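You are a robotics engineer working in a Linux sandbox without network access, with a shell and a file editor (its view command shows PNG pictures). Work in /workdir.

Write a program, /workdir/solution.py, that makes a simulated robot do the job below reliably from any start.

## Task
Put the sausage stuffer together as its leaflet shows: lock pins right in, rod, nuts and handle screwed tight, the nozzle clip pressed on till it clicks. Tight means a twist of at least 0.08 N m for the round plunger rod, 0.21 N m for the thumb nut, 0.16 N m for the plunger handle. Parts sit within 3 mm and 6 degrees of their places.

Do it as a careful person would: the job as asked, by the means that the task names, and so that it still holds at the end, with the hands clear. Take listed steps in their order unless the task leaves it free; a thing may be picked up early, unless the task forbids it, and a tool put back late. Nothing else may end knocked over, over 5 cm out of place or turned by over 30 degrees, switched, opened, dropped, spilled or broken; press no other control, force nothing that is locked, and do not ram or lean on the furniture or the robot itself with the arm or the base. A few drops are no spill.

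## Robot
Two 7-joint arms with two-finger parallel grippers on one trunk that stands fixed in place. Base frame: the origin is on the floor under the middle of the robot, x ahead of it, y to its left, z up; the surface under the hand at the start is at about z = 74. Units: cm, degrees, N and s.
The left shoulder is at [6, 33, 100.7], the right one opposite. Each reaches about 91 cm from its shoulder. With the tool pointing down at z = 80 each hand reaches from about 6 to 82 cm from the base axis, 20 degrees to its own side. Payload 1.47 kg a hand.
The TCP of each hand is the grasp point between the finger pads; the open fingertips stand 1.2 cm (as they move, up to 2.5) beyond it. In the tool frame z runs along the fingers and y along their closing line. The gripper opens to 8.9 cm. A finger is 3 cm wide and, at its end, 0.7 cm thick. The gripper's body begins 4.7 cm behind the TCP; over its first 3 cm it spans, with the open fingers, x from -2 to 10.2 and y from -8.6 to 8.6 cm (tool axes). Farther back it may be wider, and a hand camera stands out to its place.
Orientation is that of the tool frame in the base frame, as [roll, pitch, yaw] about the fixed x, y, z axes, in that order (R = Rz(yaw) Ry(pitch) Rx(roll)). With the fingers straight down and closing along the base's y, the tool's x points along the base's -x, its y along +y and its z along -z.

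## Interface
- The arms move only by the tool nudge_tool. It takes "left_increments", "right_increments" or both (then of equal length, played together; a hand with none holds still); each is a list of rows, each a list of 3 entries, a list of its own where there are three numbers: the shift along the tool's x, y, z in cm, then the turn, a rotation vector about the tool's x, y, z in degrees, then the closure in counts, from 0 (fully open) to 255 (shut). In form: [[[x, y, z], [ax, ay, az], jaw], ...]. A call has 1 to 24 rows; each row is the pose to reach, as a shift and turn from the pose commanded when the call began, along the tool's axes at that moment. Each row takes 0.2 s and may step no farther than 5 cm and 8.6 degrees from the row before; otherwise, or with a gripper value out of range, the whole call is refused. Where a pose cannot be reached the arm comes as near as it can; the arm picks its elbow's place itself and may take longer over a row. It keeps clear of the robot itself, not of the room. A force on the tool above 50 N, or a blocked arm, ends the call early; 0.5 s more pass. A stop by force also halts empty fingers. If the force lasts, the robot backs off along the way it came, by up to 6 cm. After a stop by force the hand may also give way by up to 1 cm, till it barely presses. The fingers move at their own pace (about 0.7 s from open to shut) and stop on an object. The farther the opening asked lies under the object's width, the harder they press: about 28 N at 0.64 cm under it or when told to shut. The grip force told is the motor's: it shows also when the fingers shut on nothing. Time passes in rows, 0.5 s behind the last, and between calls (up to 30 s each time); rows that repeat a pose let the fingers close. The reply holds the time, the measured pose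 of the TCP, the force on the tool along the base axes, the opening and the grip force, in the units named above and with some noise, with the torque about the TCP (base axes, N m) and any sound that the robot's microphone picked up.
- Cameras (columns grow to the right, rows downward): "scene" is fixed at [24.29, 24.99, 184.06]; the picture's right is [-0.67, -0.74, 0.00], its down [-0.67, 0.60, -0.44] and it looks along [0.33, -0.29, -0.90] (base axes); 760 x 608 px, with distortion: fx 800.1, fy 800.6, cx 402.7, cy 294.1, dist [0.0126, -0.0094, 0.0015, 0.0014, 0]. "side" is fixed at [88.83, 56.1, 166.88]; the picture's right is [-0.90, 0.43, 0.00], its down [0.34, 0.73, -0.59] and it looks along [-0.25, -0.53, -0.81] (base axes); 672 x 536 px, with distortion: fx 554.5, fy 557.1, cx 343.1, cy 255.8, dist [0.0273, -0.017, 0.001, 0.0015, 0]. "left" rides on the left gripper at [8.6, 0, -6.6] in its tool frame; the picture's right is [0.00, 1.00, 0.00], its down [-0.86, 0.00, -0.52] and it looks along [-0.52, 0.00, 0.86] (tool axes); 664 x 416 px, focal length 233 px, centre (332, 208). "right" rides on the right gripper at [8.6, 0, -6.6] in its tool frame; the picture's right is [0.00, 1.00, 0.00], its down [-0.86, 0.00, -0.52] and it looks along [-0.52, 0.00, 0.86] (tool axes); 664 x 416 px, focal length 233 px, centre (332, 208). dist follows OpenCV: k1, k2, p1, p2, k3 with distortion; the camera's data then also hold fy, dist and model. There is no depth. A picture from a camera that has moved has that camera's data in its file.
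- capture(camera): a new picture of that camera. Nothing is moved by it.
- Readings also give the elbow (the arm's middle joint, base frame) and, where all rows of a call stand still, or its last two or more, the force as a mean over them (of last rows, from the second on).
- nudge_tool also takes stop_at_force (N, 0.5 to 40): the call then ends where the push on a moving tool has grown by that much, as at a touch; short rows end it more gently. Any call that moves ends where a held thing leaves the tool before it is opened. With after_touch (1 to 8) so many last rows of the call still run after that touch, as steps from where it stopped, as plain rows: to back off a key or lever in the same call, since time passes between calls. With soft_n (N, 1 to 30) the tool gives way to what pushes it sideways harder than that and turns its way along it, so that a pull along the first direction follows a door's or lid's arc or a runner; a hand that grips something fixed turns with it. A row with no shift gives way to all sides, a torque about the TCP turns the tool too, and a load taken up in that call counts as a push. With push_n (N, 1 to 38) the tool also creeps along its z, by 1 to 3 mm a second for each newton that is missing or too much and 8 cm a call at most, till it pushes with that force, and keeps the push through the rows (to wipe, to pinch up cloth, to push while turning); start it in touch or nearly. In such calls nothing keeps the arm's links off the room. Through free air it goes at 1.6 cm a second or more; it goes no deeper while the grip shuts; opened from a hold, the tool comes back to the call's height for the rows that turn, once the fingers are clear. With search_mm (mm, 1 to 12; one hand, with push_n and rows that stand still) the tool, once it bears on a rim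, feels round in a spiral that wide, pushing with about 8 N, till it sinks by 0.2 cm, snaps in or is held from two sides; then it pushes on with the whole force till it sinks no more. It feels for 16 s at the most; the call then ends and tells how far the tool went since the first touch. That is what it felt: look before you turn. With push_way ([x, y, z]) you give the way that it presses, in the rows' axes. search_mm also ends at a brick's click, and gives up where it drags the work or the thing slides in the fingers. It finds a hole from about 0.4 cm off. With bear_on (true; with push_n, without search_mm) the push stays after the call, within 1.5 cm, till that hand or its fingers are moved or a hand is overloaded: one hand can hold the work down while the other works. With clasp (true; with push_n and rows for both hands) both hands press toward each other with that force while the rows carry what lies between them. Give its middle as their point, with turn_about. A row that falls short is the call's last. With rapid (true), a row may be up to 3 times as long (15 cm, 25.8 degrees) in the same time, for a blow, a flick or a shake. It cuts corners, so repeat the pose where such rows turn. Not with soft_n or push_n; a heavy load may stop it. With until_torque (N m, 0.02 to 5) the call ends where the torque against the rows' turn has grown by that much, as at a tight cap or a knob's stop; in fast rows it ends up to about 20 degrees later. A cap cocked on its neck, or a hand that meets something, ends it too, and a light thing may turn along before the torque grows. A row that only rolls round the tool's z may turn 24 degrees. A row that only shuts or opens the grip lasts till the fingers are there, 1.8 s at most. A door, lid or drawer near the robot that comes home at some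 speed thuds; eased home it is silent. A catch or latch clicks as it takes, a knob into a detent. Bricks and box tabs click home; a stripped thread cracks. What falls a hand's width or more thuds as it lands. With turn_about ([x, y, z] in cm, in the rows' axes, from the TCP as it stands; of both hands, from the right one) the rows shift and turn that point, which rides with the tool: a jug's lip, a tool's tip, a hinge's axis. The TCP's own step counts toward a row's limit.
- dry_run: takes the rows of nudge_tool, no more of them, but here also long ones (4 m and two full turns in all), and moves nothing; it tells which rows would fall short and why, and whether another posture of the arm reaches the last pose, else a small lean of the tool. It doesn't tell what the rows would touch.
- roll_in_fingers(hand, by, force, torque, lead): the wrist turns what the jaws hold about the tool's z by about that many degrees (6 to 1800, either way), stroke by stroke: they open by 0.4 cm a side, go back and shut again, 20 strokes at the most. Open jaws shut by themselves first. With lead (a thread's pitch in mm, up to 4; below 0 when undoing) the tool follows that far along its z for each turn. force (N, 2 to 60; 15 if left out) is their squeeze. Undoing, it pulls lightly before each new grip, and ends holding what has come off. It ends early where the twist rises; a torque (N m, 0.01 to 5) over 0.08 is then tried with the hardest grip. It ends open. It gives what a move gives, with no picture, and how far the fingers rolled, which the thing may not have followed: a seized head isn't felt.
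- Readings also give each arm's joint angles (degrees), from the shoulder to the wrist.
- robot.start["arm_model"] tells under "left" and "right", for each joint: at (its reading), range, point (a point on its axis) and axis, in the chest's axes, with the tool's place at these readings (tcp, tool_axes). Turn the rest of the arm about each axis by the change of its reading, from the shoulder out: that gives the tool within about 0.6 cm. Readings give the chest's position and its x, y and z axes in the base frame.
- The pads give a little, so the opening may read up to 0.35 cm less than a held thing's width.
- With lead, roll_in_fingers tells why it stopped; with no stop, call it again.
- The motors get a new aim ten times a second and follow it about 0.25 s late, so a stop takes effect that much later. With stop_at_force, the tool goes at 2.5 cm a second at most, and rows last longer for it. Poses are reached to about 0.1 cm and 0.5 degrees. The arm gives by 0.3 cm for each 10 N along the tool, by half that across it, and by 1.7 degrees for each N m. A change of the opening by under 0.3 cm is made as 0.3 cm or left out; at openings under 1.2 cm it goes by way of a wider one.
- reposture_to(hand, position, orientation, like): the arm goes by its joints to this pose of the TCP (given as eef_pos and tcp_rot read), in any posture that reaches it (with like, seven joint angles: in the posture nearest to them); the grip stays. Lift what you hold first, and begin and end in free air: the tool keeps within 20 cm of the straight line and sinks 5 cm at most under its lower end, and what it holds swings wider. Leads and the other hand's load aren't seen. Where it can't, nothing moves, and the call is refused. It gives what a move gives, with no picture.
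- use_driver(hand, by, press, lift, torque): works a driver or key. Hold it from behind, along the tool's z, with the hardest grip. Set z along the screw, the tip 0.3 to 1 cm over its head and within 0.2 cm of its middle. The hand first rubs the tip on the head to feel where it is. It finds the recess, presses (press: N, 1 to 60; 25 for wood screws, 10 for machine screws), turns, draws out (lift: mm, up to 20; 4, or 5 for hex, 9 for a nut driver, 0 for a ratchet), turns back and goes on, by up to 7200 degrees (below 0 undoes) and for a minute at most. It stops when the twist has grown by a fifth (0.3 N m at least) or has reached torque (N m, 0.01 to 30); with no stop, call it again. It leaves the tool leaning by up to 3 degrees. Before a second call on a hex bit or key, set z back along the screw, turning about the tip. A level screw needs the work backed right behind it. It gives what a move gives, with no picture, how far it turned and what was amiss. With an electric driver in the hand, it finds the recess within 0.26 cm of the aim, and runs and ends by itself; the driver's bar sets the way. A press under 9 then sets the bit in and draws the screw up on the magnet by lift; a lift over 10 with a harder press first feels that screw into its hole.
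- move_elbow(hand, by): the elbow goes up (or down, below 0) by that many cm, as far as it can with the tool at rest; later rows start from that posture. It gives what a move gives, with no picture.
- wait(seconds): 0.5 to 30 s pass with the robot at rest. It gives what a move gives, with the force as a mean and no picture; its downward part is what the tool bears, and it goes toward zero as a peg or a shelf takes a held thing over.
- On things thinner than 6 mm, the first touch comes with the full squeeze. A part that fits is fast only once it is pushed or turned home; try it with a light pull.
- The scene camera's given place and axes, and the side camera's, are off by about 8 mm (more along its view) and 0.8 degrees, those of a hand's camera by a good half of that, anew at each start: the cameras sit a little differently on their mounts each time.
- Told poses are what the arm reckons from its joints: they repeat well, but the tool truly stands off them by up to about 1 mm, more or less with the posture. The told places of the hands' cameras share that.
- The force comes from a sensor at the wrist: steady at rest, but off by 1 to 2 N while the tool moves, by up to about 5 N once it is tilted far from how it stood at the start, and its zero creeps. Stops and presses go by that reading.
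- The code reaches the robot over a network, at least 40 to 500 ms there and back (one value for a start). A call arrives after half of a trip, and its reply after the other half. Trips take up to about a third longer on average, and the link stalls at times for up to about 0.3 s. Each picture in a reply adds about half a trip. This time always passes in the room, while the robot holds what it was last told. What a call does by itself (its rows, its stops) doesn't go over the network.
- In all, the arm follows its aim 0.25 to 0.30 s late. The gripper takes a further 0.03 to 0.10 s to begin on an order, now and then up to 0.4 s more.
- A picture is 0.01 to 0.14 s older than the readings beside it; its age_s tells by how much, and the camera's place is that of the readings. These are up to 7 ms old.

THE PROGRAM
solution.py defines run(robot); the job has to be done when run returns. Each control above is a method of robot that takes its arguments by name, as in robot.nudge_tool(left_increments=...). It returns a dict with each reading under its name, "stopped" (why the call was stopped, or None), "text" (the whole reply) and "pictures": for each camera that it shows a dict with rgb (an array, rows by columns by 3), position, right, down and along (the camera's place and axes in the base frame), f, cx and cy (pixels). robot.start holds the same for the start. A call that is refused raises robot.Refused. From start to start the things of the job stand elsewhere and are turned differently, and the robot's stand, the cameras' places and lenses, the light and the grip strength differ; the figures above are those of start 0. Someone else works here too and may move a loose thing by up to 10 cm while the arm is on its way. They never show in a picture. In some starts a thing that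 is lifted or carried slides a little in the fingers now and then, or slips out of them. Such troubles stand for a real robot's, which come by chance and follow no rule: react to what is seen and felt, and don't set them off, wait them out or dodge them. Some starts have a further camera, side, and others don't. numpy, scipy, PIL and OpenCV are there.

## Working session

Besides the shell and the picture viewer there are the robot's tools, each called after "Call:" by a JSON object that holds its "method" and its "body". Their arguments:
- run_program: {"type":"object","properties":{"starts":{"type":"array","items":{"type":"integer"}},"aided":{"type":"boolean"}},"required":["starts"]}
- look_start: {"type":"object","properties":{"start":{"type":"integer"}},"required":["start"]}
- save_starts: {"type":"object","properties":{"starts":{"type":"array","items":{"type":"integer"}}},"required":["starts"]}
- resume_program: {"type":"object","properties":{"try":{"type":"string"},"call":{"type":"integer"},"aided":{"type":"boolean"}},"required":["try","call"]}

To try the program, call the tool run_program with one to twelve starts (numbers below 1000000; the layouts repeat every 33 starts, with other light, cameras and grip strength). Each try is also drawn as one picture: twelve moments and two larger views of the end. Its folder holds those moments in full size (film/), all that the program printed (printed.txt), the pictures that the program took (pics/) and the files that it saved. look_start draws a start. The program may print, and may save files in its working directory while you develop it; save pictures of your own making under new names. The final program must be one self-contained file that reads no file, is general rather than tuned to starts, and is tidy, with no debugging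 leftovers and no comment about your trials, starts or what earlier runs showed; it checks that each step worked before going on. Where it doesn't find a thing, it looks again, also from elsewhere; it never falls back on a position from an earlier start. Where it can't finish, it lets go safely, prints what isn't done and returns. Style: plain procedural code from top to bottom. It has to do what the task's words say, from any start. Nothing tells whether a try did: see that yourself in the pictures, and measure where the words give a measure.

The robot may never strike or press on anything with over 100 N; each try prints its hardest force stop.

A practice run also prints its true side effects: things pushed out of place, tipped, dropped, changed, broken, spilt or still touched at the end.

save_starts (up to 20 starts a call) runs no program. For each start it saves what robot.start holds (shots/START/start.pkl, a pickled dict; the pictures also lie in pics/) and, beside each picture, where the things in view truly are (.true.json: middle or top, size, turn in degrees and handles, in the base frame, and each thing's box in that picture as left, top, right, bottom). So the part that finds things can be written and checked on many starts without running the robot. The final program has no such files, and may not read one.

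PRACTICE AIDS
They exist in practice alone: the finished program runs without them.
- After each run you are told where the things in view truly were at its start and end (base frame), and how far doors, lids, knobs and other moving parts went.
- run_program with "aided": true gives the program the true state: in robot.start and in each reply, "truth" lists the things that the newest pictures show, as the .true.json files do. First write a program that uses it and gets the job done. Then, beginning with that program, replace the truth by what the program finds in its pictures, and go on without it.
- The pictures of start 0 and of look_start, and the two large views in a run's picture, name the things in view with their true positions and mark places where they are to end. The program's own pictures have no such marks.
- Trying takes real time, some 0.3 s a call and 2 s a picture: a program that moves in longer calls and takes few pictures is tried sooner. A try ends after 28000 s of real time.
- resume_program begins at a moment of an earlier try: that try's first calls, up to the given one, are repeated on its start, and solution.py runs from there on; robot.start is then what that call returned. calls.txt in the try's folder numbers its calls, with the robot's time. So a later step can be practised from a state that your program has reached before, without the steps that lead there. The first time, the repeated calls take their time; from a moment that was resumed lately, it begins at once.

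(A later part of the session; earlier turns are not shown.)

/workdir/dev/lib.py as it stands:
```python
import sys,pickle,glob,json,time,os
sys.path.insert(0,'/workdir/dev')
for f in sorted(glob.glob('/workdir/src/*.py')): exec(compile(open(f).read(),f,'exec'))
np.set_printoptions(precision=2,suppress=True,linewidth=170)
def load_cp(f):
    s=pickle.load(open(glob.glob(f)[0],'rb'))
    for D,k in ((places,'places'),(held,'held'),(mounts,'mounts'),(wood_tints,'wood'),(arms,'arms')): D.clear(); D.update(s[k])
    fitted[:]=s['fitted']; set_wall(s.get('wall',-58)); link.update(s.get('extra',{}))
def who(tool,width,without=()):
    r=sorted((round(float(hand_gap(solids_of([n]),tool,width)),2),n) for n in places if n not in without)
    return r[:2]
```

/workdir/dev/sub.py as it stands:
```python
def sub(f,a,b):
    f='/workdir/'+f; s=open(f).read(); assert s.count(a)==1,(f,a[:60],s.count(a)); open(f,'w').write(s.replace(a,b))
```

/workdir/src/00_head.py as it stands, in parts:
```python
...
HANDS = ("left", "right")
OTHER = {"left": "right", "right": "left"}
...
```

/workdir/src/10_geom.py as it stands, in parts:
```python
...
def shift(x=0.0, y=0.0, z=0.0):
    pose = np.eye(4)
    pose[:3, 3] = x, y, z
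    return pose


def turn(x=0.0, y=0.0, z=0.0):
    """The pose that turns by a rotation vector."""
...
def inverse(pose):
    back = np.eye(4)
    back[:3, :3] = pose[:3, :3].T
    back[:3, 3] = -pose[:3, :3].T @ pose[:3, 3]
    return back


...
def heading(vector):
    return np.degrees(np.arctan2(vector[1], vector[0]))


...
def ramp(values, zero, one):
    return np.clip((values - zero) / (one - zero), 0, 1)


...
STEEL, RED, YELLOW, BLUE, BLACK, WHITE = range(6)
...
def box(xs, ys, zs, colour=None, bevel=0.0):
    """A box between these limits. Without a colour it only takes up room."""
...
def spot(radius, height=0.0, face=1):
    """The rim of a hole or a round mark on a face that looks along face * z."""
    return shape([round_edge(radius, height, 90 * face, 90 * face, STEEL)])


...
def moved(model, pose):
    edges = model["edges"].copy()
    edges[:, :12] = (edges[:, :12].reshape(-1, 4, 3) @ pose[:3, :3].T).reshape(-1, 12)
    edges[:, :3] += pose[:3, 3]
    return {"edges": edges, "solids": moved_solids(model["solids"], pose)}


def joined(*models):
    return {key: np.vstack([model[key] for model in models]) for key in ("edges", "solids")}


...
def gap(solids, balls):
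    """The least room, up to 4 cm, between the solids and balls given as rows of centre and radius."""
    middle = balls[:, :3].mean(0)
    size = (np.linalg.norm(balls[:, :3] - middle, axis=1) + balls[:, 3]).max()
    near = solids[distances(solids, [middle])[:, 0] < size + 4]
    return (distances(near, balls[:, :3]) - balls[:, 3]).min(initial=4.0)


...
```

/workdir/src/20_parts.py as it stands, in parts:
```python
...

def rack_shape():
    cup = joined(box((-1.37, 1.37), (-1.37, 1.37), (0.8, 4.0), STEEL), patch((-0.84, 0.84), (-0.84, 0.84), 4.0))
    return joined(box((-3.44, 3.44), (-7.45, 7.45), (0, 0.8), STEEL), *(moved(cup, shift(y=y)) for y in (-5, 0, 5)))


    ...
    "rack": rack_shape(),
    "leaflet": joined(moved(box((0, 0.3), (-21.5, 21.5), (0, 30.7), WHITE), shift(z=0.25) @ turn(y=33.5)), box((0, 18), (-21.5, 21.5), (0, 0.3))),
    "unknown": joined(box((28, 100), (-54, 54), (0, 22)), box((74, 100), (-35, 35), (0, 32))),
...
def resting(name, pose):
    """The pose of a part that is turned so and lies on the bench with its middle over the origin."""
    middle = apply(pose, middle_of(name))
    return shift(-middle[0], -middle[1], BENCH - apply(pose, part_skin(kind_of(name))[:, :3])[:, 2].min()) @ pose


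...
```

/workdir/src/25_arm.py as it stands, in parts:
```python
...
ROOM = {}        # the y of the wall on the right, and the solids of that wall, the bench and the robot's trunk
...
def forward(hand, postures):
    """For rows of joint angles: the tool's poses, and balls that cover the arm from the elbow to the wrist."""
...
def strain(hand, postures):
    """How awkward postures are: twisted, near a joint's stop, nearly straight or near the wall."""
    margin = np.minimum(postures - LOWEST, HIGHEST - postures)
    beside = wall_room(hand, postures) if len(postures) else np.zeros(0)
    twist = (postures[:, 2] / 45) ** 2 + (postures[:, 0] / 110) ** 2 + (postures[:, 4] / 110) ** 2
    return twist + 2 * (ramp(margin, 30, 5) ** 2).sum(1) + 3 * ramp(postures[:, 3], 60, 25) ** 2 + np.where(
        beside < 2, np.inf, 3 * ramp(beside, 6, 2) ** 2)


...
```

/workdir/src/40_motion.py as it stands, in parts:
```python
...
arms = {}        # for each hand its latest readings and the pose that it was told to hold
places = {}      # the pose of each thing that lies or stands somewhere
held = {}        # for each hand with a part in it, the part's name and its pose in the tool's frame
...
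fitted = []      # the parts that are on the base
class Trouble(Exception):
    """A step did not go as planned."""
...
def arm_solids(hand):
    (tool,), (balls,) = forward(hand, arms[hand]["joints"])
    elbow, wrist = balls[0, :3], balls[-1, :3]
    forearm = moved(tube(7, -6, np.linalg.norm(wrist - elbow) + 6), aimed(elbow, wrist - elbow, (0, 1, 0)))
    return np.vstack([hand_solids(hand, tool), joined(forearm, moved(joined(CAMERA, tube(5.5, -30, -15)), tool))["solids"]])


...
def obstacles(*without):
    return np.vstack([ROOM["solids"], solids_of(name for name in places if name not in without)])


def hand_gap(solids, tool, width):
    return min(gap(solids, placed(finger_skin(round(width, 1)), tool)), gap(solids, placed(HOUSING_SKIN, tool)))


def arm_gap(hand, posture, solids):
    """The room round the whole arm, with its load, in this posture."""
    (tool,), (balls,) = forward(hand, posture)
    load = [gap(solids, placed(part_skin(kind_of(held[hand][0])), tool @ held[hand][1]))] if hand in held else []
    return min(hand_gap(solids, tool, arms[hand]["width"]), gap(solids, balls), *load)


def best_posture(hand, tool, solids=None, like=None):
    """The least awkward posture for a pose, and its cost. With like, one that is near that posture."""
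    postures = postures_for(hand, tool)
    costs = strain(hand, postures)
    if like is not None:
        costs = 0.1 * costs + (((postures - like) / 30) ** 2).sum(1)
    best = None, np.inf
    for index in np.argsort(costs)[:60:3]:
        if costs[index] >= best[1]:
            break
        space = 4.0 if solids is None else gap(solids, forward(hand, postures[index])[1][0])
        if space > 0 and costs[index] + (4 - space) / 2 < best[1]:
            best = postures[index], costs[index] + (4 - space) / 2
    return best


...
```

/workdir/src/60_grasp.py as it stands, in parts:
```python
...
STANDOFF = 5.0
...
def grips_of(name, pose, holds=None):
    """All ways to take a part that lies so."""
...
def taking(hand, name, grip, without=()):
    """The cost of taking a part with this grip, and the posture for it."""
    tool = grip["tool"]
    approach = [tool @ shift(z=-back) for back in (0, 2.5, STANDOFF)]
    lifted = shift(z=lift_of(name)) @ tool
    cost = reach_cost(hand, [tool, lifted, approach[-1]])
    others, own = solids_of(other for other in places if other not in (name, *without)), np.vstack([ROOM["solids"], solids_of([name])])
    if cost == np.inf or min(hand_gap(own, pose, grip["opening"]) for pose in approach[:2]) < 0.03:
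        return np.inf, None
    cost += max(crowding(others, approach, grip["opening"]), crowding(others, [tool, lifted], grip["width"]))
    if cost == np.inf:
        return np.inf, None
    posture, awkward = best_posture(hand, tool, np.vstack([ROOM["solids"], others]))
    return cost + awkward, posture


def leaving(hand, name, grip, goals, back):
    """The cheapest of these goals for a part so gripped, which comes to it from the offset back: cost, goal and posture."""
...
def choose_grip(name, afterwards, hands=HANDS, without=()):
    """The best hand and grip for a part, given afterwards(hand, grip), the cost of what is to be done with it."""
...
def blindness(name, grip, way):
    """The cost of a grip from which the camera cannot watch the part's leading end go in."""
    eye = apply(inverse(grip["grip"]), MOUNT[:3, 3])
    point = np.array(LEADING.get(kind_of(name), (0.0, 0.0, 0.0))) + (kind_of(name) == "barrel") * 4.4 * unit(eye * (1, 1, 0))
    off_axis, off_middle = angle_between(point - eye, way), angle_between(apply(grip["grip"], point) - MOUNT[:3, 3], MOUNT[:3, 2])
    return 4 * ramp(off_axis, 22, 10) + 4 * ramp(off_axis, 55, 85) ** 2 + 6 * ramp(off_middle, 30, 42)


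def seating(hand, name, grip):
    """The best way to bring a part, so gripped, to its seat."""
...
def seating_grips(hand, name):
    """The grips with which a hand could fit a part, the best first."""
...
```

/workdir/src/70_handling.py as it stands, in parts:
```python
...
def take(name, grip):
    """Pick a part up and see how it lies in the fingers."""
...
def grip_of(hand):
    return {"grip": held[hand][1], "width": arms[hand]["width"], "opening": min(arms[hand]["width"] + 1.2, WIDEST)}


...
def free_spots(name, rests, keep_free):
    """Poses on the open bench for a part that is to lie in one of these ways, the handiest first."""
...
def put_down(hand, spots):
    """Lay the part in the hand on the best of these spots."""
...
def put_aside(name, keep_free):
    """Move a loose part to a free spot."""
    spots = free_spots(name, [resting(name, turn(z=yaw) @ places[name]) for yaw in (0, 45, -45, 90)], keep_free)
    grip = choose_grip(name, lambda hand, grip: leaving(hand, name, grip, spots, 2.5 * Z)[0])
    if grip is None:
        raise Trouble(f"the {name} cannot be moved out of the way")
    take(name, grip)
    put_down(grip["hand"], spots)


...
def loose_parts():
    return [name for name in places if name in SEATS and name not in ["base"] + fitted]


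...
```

View /workdir/tmp/a.png

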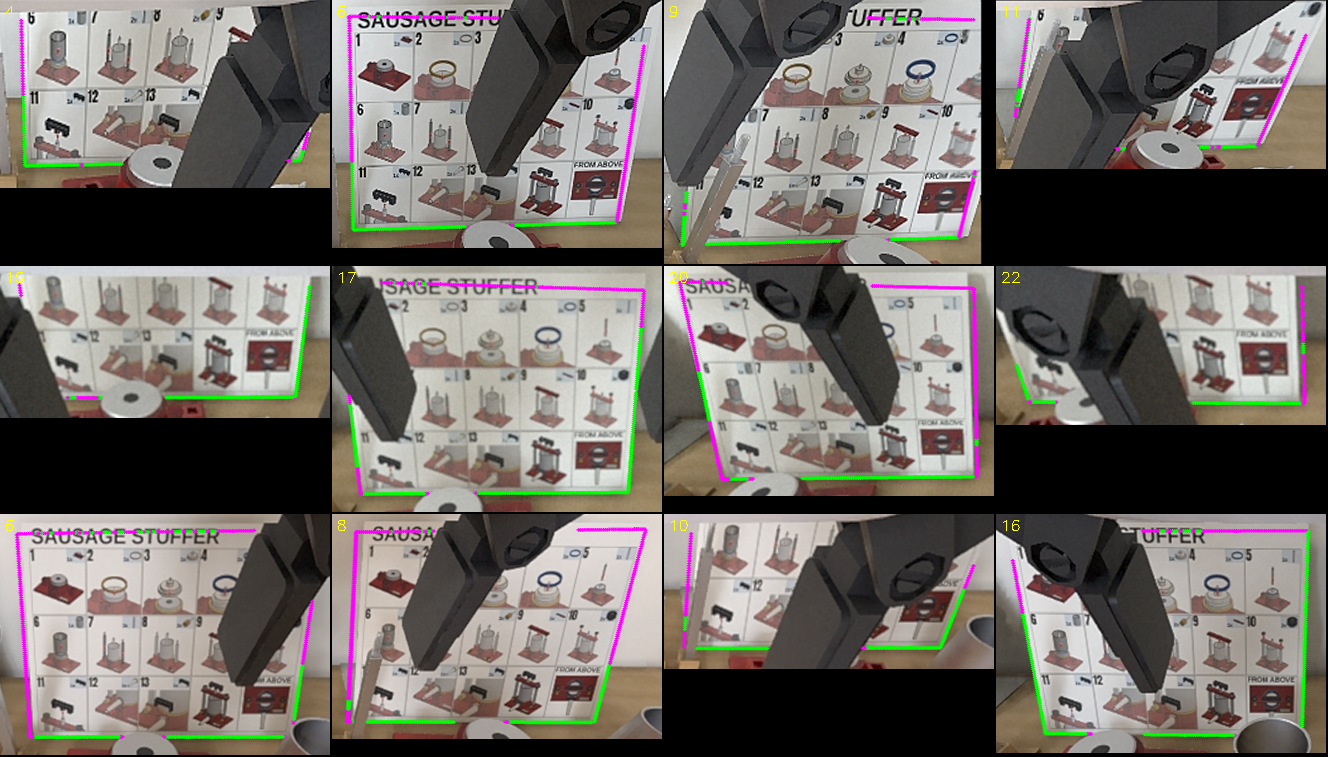

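```bash
cd /workdir && python3 - <<'E'
exec(open('/workdir/dev/sub.py').read())
sub('src/20_parts.py','''joined(moved(box((0, 0.3), (-21.5, 21.5), (0, 30.7), WHITE), shift(z=0.25) @ turn(y=33.5)), box((0, 18), (-21.5, 21.5), (0, 0.3))),''','''leaflet_shape(),''')
sub('src/20_parts.py','''def rack_shape():''','''def leaflet_shape():
    """A leaning board on a flat foot. Only its lower edges stand out from what is behind it."""
    board = moved(box((0, 0.3), (-21.5, 21.5), (0, 30.7), WHITE), shift(z=0.2) @ turn(y=31))
    return joined(dict(board, edges=board["edges"][board["edges"][:, 2] < 7]), box((0, 18), (-21.5, 21.5), (0, 0.3)), box((9, 18), (-20, 20), (0, 13)))


def rack_shape():''')
E
sleep 200; tail -n 10 tmp/f2.out
```

```text
23 cpu52 pin1:l3 v pin2:l0 v nut1:r0 v nut2:r0 v |59,0| gasket:r4 piston:r0 seal:r4 rod:l1 barrel:r5 post2:l1 post1:l1 pin1:l9 pin2:r4 crossb:r0 nut1:l1 nut2:r1 handle:l1 >1 nozzle:l2 clip:l3
24 cpu60 pin1:l0 v pin2:r0 v |61,0| gasket:r4 piston:r0 seal:r4 rod:l1 barrel:r5 post2:l2 post1:l1 pin1:l4 pin2:r7 crossb:r0 nut1:l1 nut2:r1 handle:l2 >1 nozzle:l1 clip:l0 v clip:l8
25 cpu31 clip:l0 v pin2:l0 v nut1:l0 v nut2:r0 v |56,6| gasket:r4 piston:r0 seal:r5 rod:l1 barrel:r5 post2:l1 post1:l1 pin1:l4 pin2:r7 FAIL pin 2: the right arm cannot reach where it should go
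26 cpu47 pin2:r0 v |56,7| gasket:r4 piston:r0 seal:r5 rod:l1 barrel:r5 post2:l1 post1:l1 pin1:l7 pin2:r3 crossb:r0 nut1:l3 nut2:r1 handle:l2 >1 nozzle:l2 clip:r6
27 cpu24 pin1:l0 v pin2:l0 v crossb:r3 v |56,5| gasket:r4 piston:r4 seal:r4 rod:l1 barrel:r5 post2:l1 post1:l1 pin1:l6 FAIL pin 1: the left arm has no clear way
28 cpu30 pin1:l0 v pin2:l1 v nut2:r0 v |56,8| gasket:r4 piston:r1 seal:r5 rod:l1 barrel:r5 post2:l1 post1:l1 pin1:l9 pin2:l0 v pin2:r5 FAIL pin 2: the right arm cannot reach where it should go
29 cpu53 pin1:l0 v pin2:l2 v |58,7| gasket:r4 piston:r0 seal:r5 rod:l1 barrel:l5 post2:l1 post1:l1 pin1:l4 pin2:l5 crossb:r1 nut1:l1 nut2:r1 handle:l3 >2 nozzle:l2 clip:r7
30 cpu48 nut1:l0 v crossb:r2 v |61,3| gasket:r4 piston:r0 seal:r4 rod:l1 barrel:r5 post2:l1 post1:l1 pin1:l4 pin2:r4 crossb:r1 nut1:l1 nut2:r1 handle:r3 >1 nozzle:l1 clip:l3
31 cpu51 nut1:l0 v pin2:r1 v |58,6| gasket:r4 piston:r0 seal:r5 rod:l1 barrel:r5 post2:l1 post1:l1 pin1:l8 pin2:r6 crossb:r1 nut1:l1 nut2:r1 handle:l2 >1 nozzle:l2 clip:l3
32 cpu60 pin2:l0 v nut1:r0 v |59,1| gasket:r4 piston:r0 seal:r4 rod:l2 barrel:r5 post2:l2 post1:l1 pin1:l4 pin2:l4 crossb:r0 nut1:l1 nut2:r1 handle:l1 >1 nozzle:l1 clip:l3
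```

```bash
cd /workdir && cat > tmp/f3.py <<'E'
exec(open('/workdir/dev/lib.py').read())
import warnings; warnings.filterwarnings('ignore')
def P(T): return f"{T[:3,3].round(1)} z{T[:3,2].round(2)} x{T[:3,0].round(2)}"
for n in sys.argv[1:]:
    load_cp(f'/workdir/tmp/fail{n}.pkl'); print(n,'base',places['base'][:2,3],'held',list(held),fitted[-1],{h:arms[h]['pose'][:3,3].round() for h in HANDS})
    for h,(name,g) in held.items():
        c,goal,q=seating(h,name,grip_of(h)); way=places['base'][:3,0]
        tool=shift(*-3.6*way)@goal@inverse(g); solids=np.vstack([obstacles(),arm_solids(OTHER[h])])
        e=best_posture(h,tool,solids,q)[0]
        print('  ',name,h,round(c,1),P(goal@inverse(g)),q.round(),'end',None if e is None else (e.round(),round(arm_gap(h,e,solids),2)),who(tool,1.85),round(hand_gap(ROOM['solids'],tool,1.85),2),round(gap(arm_solids(OTHER[h]),forward(h,q)[1][0]),2))
E
python3 tmp/f3.py 3 5 6 12 16 20 21 22 25 27 28
```

```text
3 base [59. -0.] held [] pin 1 {'left': array([50.,  8., 81.]), 'right': array([ 34., -27., 104.])}
5 base [57.  7.] held [] pin 1 {'left': array([48., 15., 81.]), 'right': array([ 34., -27., 104.])}
6 base [61. -0.] held [] pin 1 {'left': array([ 34.,  31., 104.]), 'right': array([ 34., -27., 104.])}
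12 base [57.  4.] held ['right'] pin 1 {'left': array([ 34.,  31., 104.]), 'right': array([40., 14., 79.])}
   pin 2 right 0.8 [52.3 -4.2 79.5] z[ 0.87  0.   -0.5 ] x[0.5  0.   0.87] [ 39.  46.  16. 126.  57. -64. -16.] end (array([ 39.,  45.,  20., 131.,  59., -69., -14.]), np.float64(1.45)) [(1.69, 'base'), (2.84, 'nut 1')] 2.96 4.0
16 base [56. 10.] held [] post 1 {'left': array([56., 20., 92.]), 'right': array([ 34., -27., 104.])}
20 base [56.  6.] held [] post 1 {'left': array([59., 14., 94.]), 'right': array([ 34., -27., 104.])}
21 base [56.  8.] held [] pin 1 {'left': array([ 34.,  31., 104.]), 'right': array([ 34., -27., 104.])}
22 base [56.  7.] held [] pin 1 {'left': array([47., 15., 81.]), 'right': array([ 34., -27., 104.])}
25 base [56.  6.] held [] pin 1 {'left': array([ 34.,  31., 104.]), 'right': array([ 34., -27., 104.])}
27 base [56.  5.] held ['left'] post 1 {'left': array([39., 18., 79.]), 'right': array([ 34., -27., 104.])}
   pin 1 left 0.6 [51.3 13.2 79.5] z[ 0.87 -0.   -0.5 ] x[ 0.5  -0.    0.87] [ 38.  40.   5. 144.  43. -65.  -0.] end (array([ 40.,  39.,   9., 149.,  46., -69.,   2.]), np.float64(1.45)) [(1.69, 'base'), (2.68, 'pin 2')] 2.96 4.0
28 base [56.  8.] held [] pin 1 {'left': array([ 34.,  31., 104.]), 'right': array([ 34., -27., 104.])}
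```

```bash
cd /workdir && cat > tmp/f4.py <<'E'
exec(open('/workdir/dev/lib.py').read())
import warnings; warnings.filterwarnings('ignore')
for n in (6,22):
  load_cp(f'/workdir/tmp/fail{n}.pkl'); print(n,places['base'][:2,3],{k:(v[:2,3].round(),round(heading(v[:3,0]))) for k,v in places.items() if 'pin' in k or 'nut' in k})
  for k in list(places):
    if k in loose_parts(): del places[k]
  for name in ('pin 1','pin 2'):
    for h in HANDS:
        out=[]
        for g in seating_grips(h,name):
            T=g['tool']; c,goal,q=seating(h,name,g)
            out.append(f"t{np.degrees(np.arctan2(T[0,2],-T[2,2])):.0f}{'up' if T[0,0]+T[2,0]>0 else 'dn'} g{g['cost']:.1f} s{c:.1f} b{blindness(name,g,X):.1f} q7={q[6]:.0f}")
        print(name,h,' | '.join(out))
E
python3 tmp/f4.py; grep -h "grip pin" runs/0*/log.txt | tail -n 6; grep -h -A12 "lined up pin" runs/0*/log.txt | tail -n 14 | cut -c1-220
```

```text
6 [61. -0.] {'nut 1': (array([40.,  0.]), 31), 'pin 2': (array([46.,  2.]), 12), 'nut 2': (array([48., -9.]), 28), 'pin 1': (array([58.,  8.]), 0)}
pin 1 left t60up g1.8 s0.7 b0.3 q7=-10 | t-15dn g0.1 s3.5 b0.0 q7=140 | t15dn g0.1 s3.8 b0.0 q7=-74 | t-0dn g0.0 s4.0 b0.0 q7=128 | t75up g2.6 s3.5 b0.0 q7=156 | t-30dn g0.6 s5.8 b0.9 q7=148 | t45up g1.2 s5.6 b1.8 q7=-34 | t45dn g1.2 s5.8 b4.0 q7=148 | t30dn g0.6 s6.7 b3.0 q7=-94 | t-15up g0.1 s7.5 b4.0 q7=-40 | t15up g0.1 s7.8 b4.0 q7=106 | t-0up g0.0 s8.0 b4.0 q7=-52 | t30up g0.6 s8.9 b4.0 q7=84 | t-30up g0.6 s9.1 b4.0 q7=-32
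pin 1 right t60up g1.8 s1.3 b0.3 q7=-44 | t75up g2.6 s2.7 b0.0 q7=146 | t45up g1.2 s6.5 b1.8 q7=-68 | t30dn g0.6 s7.3 b3.0 q7=-98 | t45dn g1.2 s6.8 b4.0 q7=112
pin 2 left t60up g1.8 s1.3 b0.3 q7=-44 | t75up g2.6 s2.7 b0.0 q7=146 | t45up g1.2 s6.5 b1.8 q7=-68 | t30dn g0.6 s7.3 b3.0 q7=-98 | t45dn g1.2 s6.8 b4.0 q7=112
pin 2 right t60up g1.8 s0.7 b0.3 q7=-10 | t75up g2.6 s3.5 b0.0 q7=156 | t-30dn g0.6 s5.8 b0.9 q7=148 | t45up g1.2 s5.6 b1.8 q7=-34 | t45dn g1.2 s5.8 b4.0 q7=148 | t30dn g0.6 s6.7 b3.0 q7=-94 | t-30up g0.6 s9.1 b4.0 q7=-32
22 [56.  7.] {'pin 2': (array([40., 14.]), 13), 'nut 1': (array([42.,  6.]), -151), 'nut 2': (array([42., -9.]), 73), 'pin 1': (array([53., 15.]), 0)}
pin 1 left t60up g1.8 s0.6 b0.3 q7=2 | t-15dn g0.1 s3.5 b0.0 q7=132 | t0dn g0.0 s4.0 b0.0 q7=122 | t15dn g0.1 s4.2 b0.0 q7=-82 | t-30dn g0.6 s5.8 b0.9 q7=140 | t45up g1.2 s5.3 b1.8 q7=-12 | t75up g2.6 s4.4 b0.0 q7=162 | t45dn g1.2 s6.4 b4.0 q7=154 | t-15up g0.1 s7.5 b4.0 q7=-48 | t30dn g0.6 s6.9 b3.0 q7=-80 | t0up g0.0 s8.0 b4.0 q7=-58 | t15up g0.1 s8.2 b4.0 q7=98 | t30up g0.6 s9.0 b4.0 q7=74 | t-30up g0.6 s9.0 b4.0 q7=-40
pin 1 right t60up g1.8 s2.5 b0.3 q7=134 | t75up g2.6 s3.0 b0.0 q7=140 | t30dn g0.6 s6.9 b3.0 q7=-86 | t45up g1.2 s7.6 b1.8 q7=116 | t45dn g1.2 s7.8 b4.0 q7=-64
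pin 2 left t60up g1.8 s1.4 b0.3 q7=-24 | t75up g2.6 s3.0 b0.0 q7=156 | t45up g1.2 s6.2 b1.8 q7=-46 | t30dn g0.6 s6.8 b3.0 q7=-86 | t45dn g1.2 s6.5 b4.0 q7=134 | t30up g0.6 s10.3 b4.0 q7=64
pin 2 right t60up g1.8 s1.1 b0.3 q7=-22 | t75up g2.6 s3.2 b0.0 q7=158 | t45up g1.2 s6.1 b1.8 q7=132 | t30dn g0.6 s6.8 b3.0 q7=-86 | t45dn g1.2 s6.3 b4.0 q7=-48 | t30up g0.6 s8.8 b4.0 q7=72
[17 0s] grip pin 1 ('left', '49.91 10.29 76.67 | 180.0 0.0 -7.0', np.float64(0.08)) cpu 0.0
[33 51s] grip pin 2 ('left', '48.47 1.73 76.67 | 180.0 0.0 17.0', np.float64(0.25)) cpu 0.1
[271 393s] grip pin 1 ('left', '49.05 18.26 76.97 | 180.0 15.0 172.2', np.float64(2.53)) cpu 0.2
[271 0s] grip pin 1 ('left', '49.05 18.26 76.97 | 180.0 15.0 172.2', np.float64(4.47)) cpu 0.3
[299 436s] grip pin 2 ('right', '43.81 8.65 76.97 | 180.0 -15.0 -161.7', np.float64(3.57)) cpu 0.2
```

```bash
cd /workdir && python3 - <<'E'
exec(open('/workdir/dev/sub.py').read())
sub('src/40_motion.py','''def best_posture(hand, tool, solids=None, like=None):
    """The least awkward posture for a pose, and its cost. With like, one that is near that posture."""
    postures = postures_for(hand, tool)
    costs = strain(hand, postures)
    if like is not None:
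        costs = 0.1 * costs + (((postures - like) / 30) ** 2).sum(1)
    best = None, np.inf
    for index in np.argsort(costs)[:60:3]:
        if costs[index] >= best[1]:
            break
        space = 4.0 if solids is None else gap(solids, forward(hand, postures[index])[1][0])
        if space > 0 and costs[index] + (4 - space) / 2 < best[1]:
            best = postures[index], costs[index] + (4 - space) / 2
    return best
''','''def best_posture(hand, tool, solids=None, like=None, onward=()):
    """The least awkward posture for a pose and for moving on from it to the onward poses, and its cost.

    With like, one that is near that posture.
    """
    postures = postures_for(hand, tool)
    costs, ways, best = strain(hand, postures), [postures], (None, np.inf)
    for further in (postures_for(hand, pose) for pose in onward):
        if not len(further):
            return best
        apart = np.linalg.norm(postures[:, None] - further, axis=2)
        ways.append(further[apart.argmin(1)])
        costs = np.maximum(costs, strain(hand, ways[-1]) + np.where(apart.min(1) > 45, np.inf, 0))
    if like is not None:
        costs = 0.1 * costs + (((postures - like) / 30) ** 2).sum(1)
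    for index in np.argsort(costs)[:60:3]:
        if costs[index] >= best[1]:
            break
        space = 4.0 if solids is None else gap(solids, np.vstack(forward(hand, [way[index] for way in ways])[1]))
        if space > 0.5 * len(onward) and costs[index] + (4 - space) / 2 < best[1]:
            best = postures[index], costs[index] + (4 - space) / 2
    return best
''')
sub('src/25_arm.py','''    return twist + 2 * (ramp(margin, 30, 5) ** 2).sum(1) + 3 * ramp(postures[:, 3], 60, 25) ** 2 + np.where(
        beside < 2, np.inf, 3 * ramp(beside, 6, 2) ** 2)''','''    stops = (2 * ramp(margin, 30, 5) ** 2 + 5 * ramp(margin, 14, 3) ** 2).sum(1)
    return twist + stops + 3 * ramp(postures[:, 3], 60, 25) ** 2 + np.where(beside < 2, np.inf, 3 * ramp(beside, 6, 2) ** 2)''')
sub('src/60_grasp.py','''    posture, awkward = best_posture(hand, tool, np.vstack([ROOM["solids"], others]))
    return cost + awkward, posture''','''    posture, awkward = best_posture(hand, tool, np.vstack([ROOM["solids"], others]), onward=(approach[-1], lifted))
    return cost + awkward, posture''')
sub('src/60_grasp.py','''            posture, awkward = best_posture(hand, tool, np.vstack([ROOM["solids"], others]))
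            best = min(best, (cost + awkward, goal, posture)''','''            onward = shift(*back) @ tool, tool @ shift(z=-STANDOFF)
            posture, awkward = best_posture(hand, tool, np.vstack([ROOM["solids"], others]), onward=onward)
            best = min(best, (cost + awkward, goal, posture)''')
sub('src/60_grasp.py','''            posture, awkward = best_posture(hand, tool, np.vstack([ROOM["solids"], others]))
            best = min(best, {"total"''','''            posture, awkward = best_posture(hand, tool, np.vstack([ROOM["solids"], others]), onward=way[-1:])
            best = min(best, {"total"''')
sub('src/70_handling.py','''    """Move a loose part to a free spot."""
    spots = free_spots(name, [resting(name, turn(z=yaw) @ places[name]) for yaw in (0, 45, -45, 90)], keep_free)
    grip = choose_grip(name, lambda hand, grip: leaving(hand, name, grip, spots, 2.5 * Z)[0])
    if grip is None:
        raise Trouble(f"the {name} cannot be moved out of the way")
    take(name, grip)
    put_down(grip["hand"], spots)
''','''    """Move a loose part to a free spot, if possible with the heading that it will have on the base."""
    for yaws, limit in ((90 - heading(places[name][:3, 1]) + np.array([0, 15, -15]), 5), ((0, 45, -45, 90), np.inf)):
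        spots = free_spots(name, [resting(name, turn(z=yaw) @ places[name]) for yaw in yaws], keep_free)
        grip = choose_grip(name, lambda hand, grip: leaving(hand, name, grip, spots, 2.5 * Z)[0])
        if grip and grip["total"] < limit:
            take(name, grip)
            return put_down(grip["hand"], spots)
    raise Trouble(f"the {name} cannot be moved out of the way")
''')
E
cat > tmp/f5.py <<'E'
exec(open('/workdir/dev/lib.py').read())
import warnings; warnings.filterwarnings('ignore')
load_cp('/workdir/tmp/fail18.pkl'); p=places['clip']; print(p.round(2), places['base'][:2,3])
for g in grips_of('clip',p):
    T=g['tool']; print(f"z{T[:3,2].round(1)} x{T[:3,0].round(1)}",[ (round(taking(h,'clip',g)[0],1),round(seating(h,'clip',g)[0],1)) for h in HANDS],who(T,g['opening'],['clip']))
E
python3 tmp/f5.py | head -30;  (OMP_NUM_THREADS=1 nohup python3 tmp/f2.py 3 5 6 12 16 20 21 22 25 27 28 14 1 4 19 24 > tmp/f2.out 2>&1 &)
```

```text
[[ 0.   -0.21  0.98 48.07]
 [ 0.    0.98  0.21  2.92]
 [-1.    0.    0.   74.7 ]
 [ 0.    0.    0.    1.  ]] [59. -1.]
z[-0.9 -0.2 -0.3] x[-0.3 -0.1  1. ] [(inf, inf), (inf, inf)] [(-2.77, 'base'), (-0.87, 'piston')]
z[-0.9 -0.2 -0.3] x[ 0.3  0.1 -1. ] [(inf, inf), (inf, inf)] [(-2.33, 'base'), (-1.09, 'post 1')]
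z[-0.8 -0.2 -0.5] x[-0.5 -0.1  0.9] [(inf, np.float64(0.9)), (inf, np.float64(0.9))] [(-2.8, 'base'), (-1.03, 'post 1')]
z[-0.8 -0.2 -0.5] x[ 0.5  0.1 -0.9] [(inf, inf), (inf, inf)] [(-2.69, 'base'), (-0.86, 'nozzle')]
z[-0.7 -0.1 -0.7] x[-0.7 -0.1  0.7] [(inf, np.float64(2.1)), (inf, np.float64(2.4))] [(-3.78, 'post 1'), (-2.9, 'crossbar')]
z[-0.7 -0.1 -0.7] x[ 0.7  0.1 -0.7] [(inf, np.float64(2.4)), (inf, np.float64(2.7))] [(-3.78, 'post 1'), (-2.9, 'crossbar')]
z[-0.5 -0.1 -0.9] x[-0.8 -0.2  0.5] [(inf, inf), (inf, inf)] [(-5.31, 'crossbar'), (-4.67, 'nut 1')]
z[-0.5 -0.1 -0.9] x[ 0.8  0.2 -0.5] [(inf, np.float64(2.4)), (inf, np.float64(2.3))] [(-5.31, 'crossbar'), (-4.67, 'nut 1')]
z[-0.3 -0.1 -1. ] x[-0.9 -0.2  0.3] [(inf, inf), (inf, inf)] [(-1.43, 'handle'), (-0.97, 'crossbar')]
z[-0.3 -0.1 -1. ] x[ 0.9  0.2 -0.3] [(inf, np.float64(6.2)), (inf, np.float64(6.0))] [(-1.43, 'handle'), (-0.97, 'crossbar')]
z[ 0.  0. -1.] x[-1.  -0.2  0. ] [(inf, inf), (inf, inf)] [(-0.77, 'nozzle'), (0.98, 'barrel')]
z[ 0.  0. -1.] x[1.  0.2 0. ] [(inf, inf), (inf, inf)] [(-0.77, 'nozzle'), (-0.36, 'post 1')]
z[ 0.3  0.1 -1. ] x[-0.9 -0.2 -0.3] [(inf, inf), (inf, inf)] [(-0.71, 'nozzle'), (1.31, 'base')]
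z[ 0.3  0.1 -1. ] x[0.9 0.2 0.3] [(inf, inf), (inf, inf)] [(-0.71, 'nozzle'), (0.17, 'barrel')]
z[ 0.5  0.1 -0.9] x[-0.8 -0.2 -0.5] [(inf, inf), (inf, inf)] [(-0.86, 'nozzle'), (1.37, 'base')]
z[ 0.5  0.1 -0.9] x[0.8 0.2 0.5] [(inf, inf), (inf, inf)] [(-0.86, 'nozzle'), (1.35, 'barrel')]
z[ 0.7  0.1 -0.7] x[-0.7 -0.1 -0.7] [(inf, inf), (inf, inf)] [(-0.74, 'nozzle'), (1.88, 'base')]
z[ 0.7  0.1 -0.7] x[0.7 0.1 0.7] [(inf, inf), (inf, inf)] [(-0.74, 'nozzle'), (1.88, 'base')]
z[ 0.8  0.2 -0.5] x[-0.5 -0.1 -0.9] [(inf, inf), (inf, inf)] [(-0.73, 'nozzle'), (2.38, 'base')]
z[ 0.8  0.2 -0.5] x[0.5 0.1 0.9] [(inf, inf), (inf, inf)] [(-0.73, 'nozzle'), (2.38, 'base')]
z[ 0.9  0.2 -0.3] x[-0.3 -0.1 -1. ] [(inf, inf), (inf, inf)] [(-0.74, 'nozzle'), (2.28, 'base')]
z[ 0.9  0.2 -0.3] x[0.3 0.1 1. ] [(inf, inf), (inf, inf)] [(-0.74, 'nozzle'), (2.28, 'base')]
```

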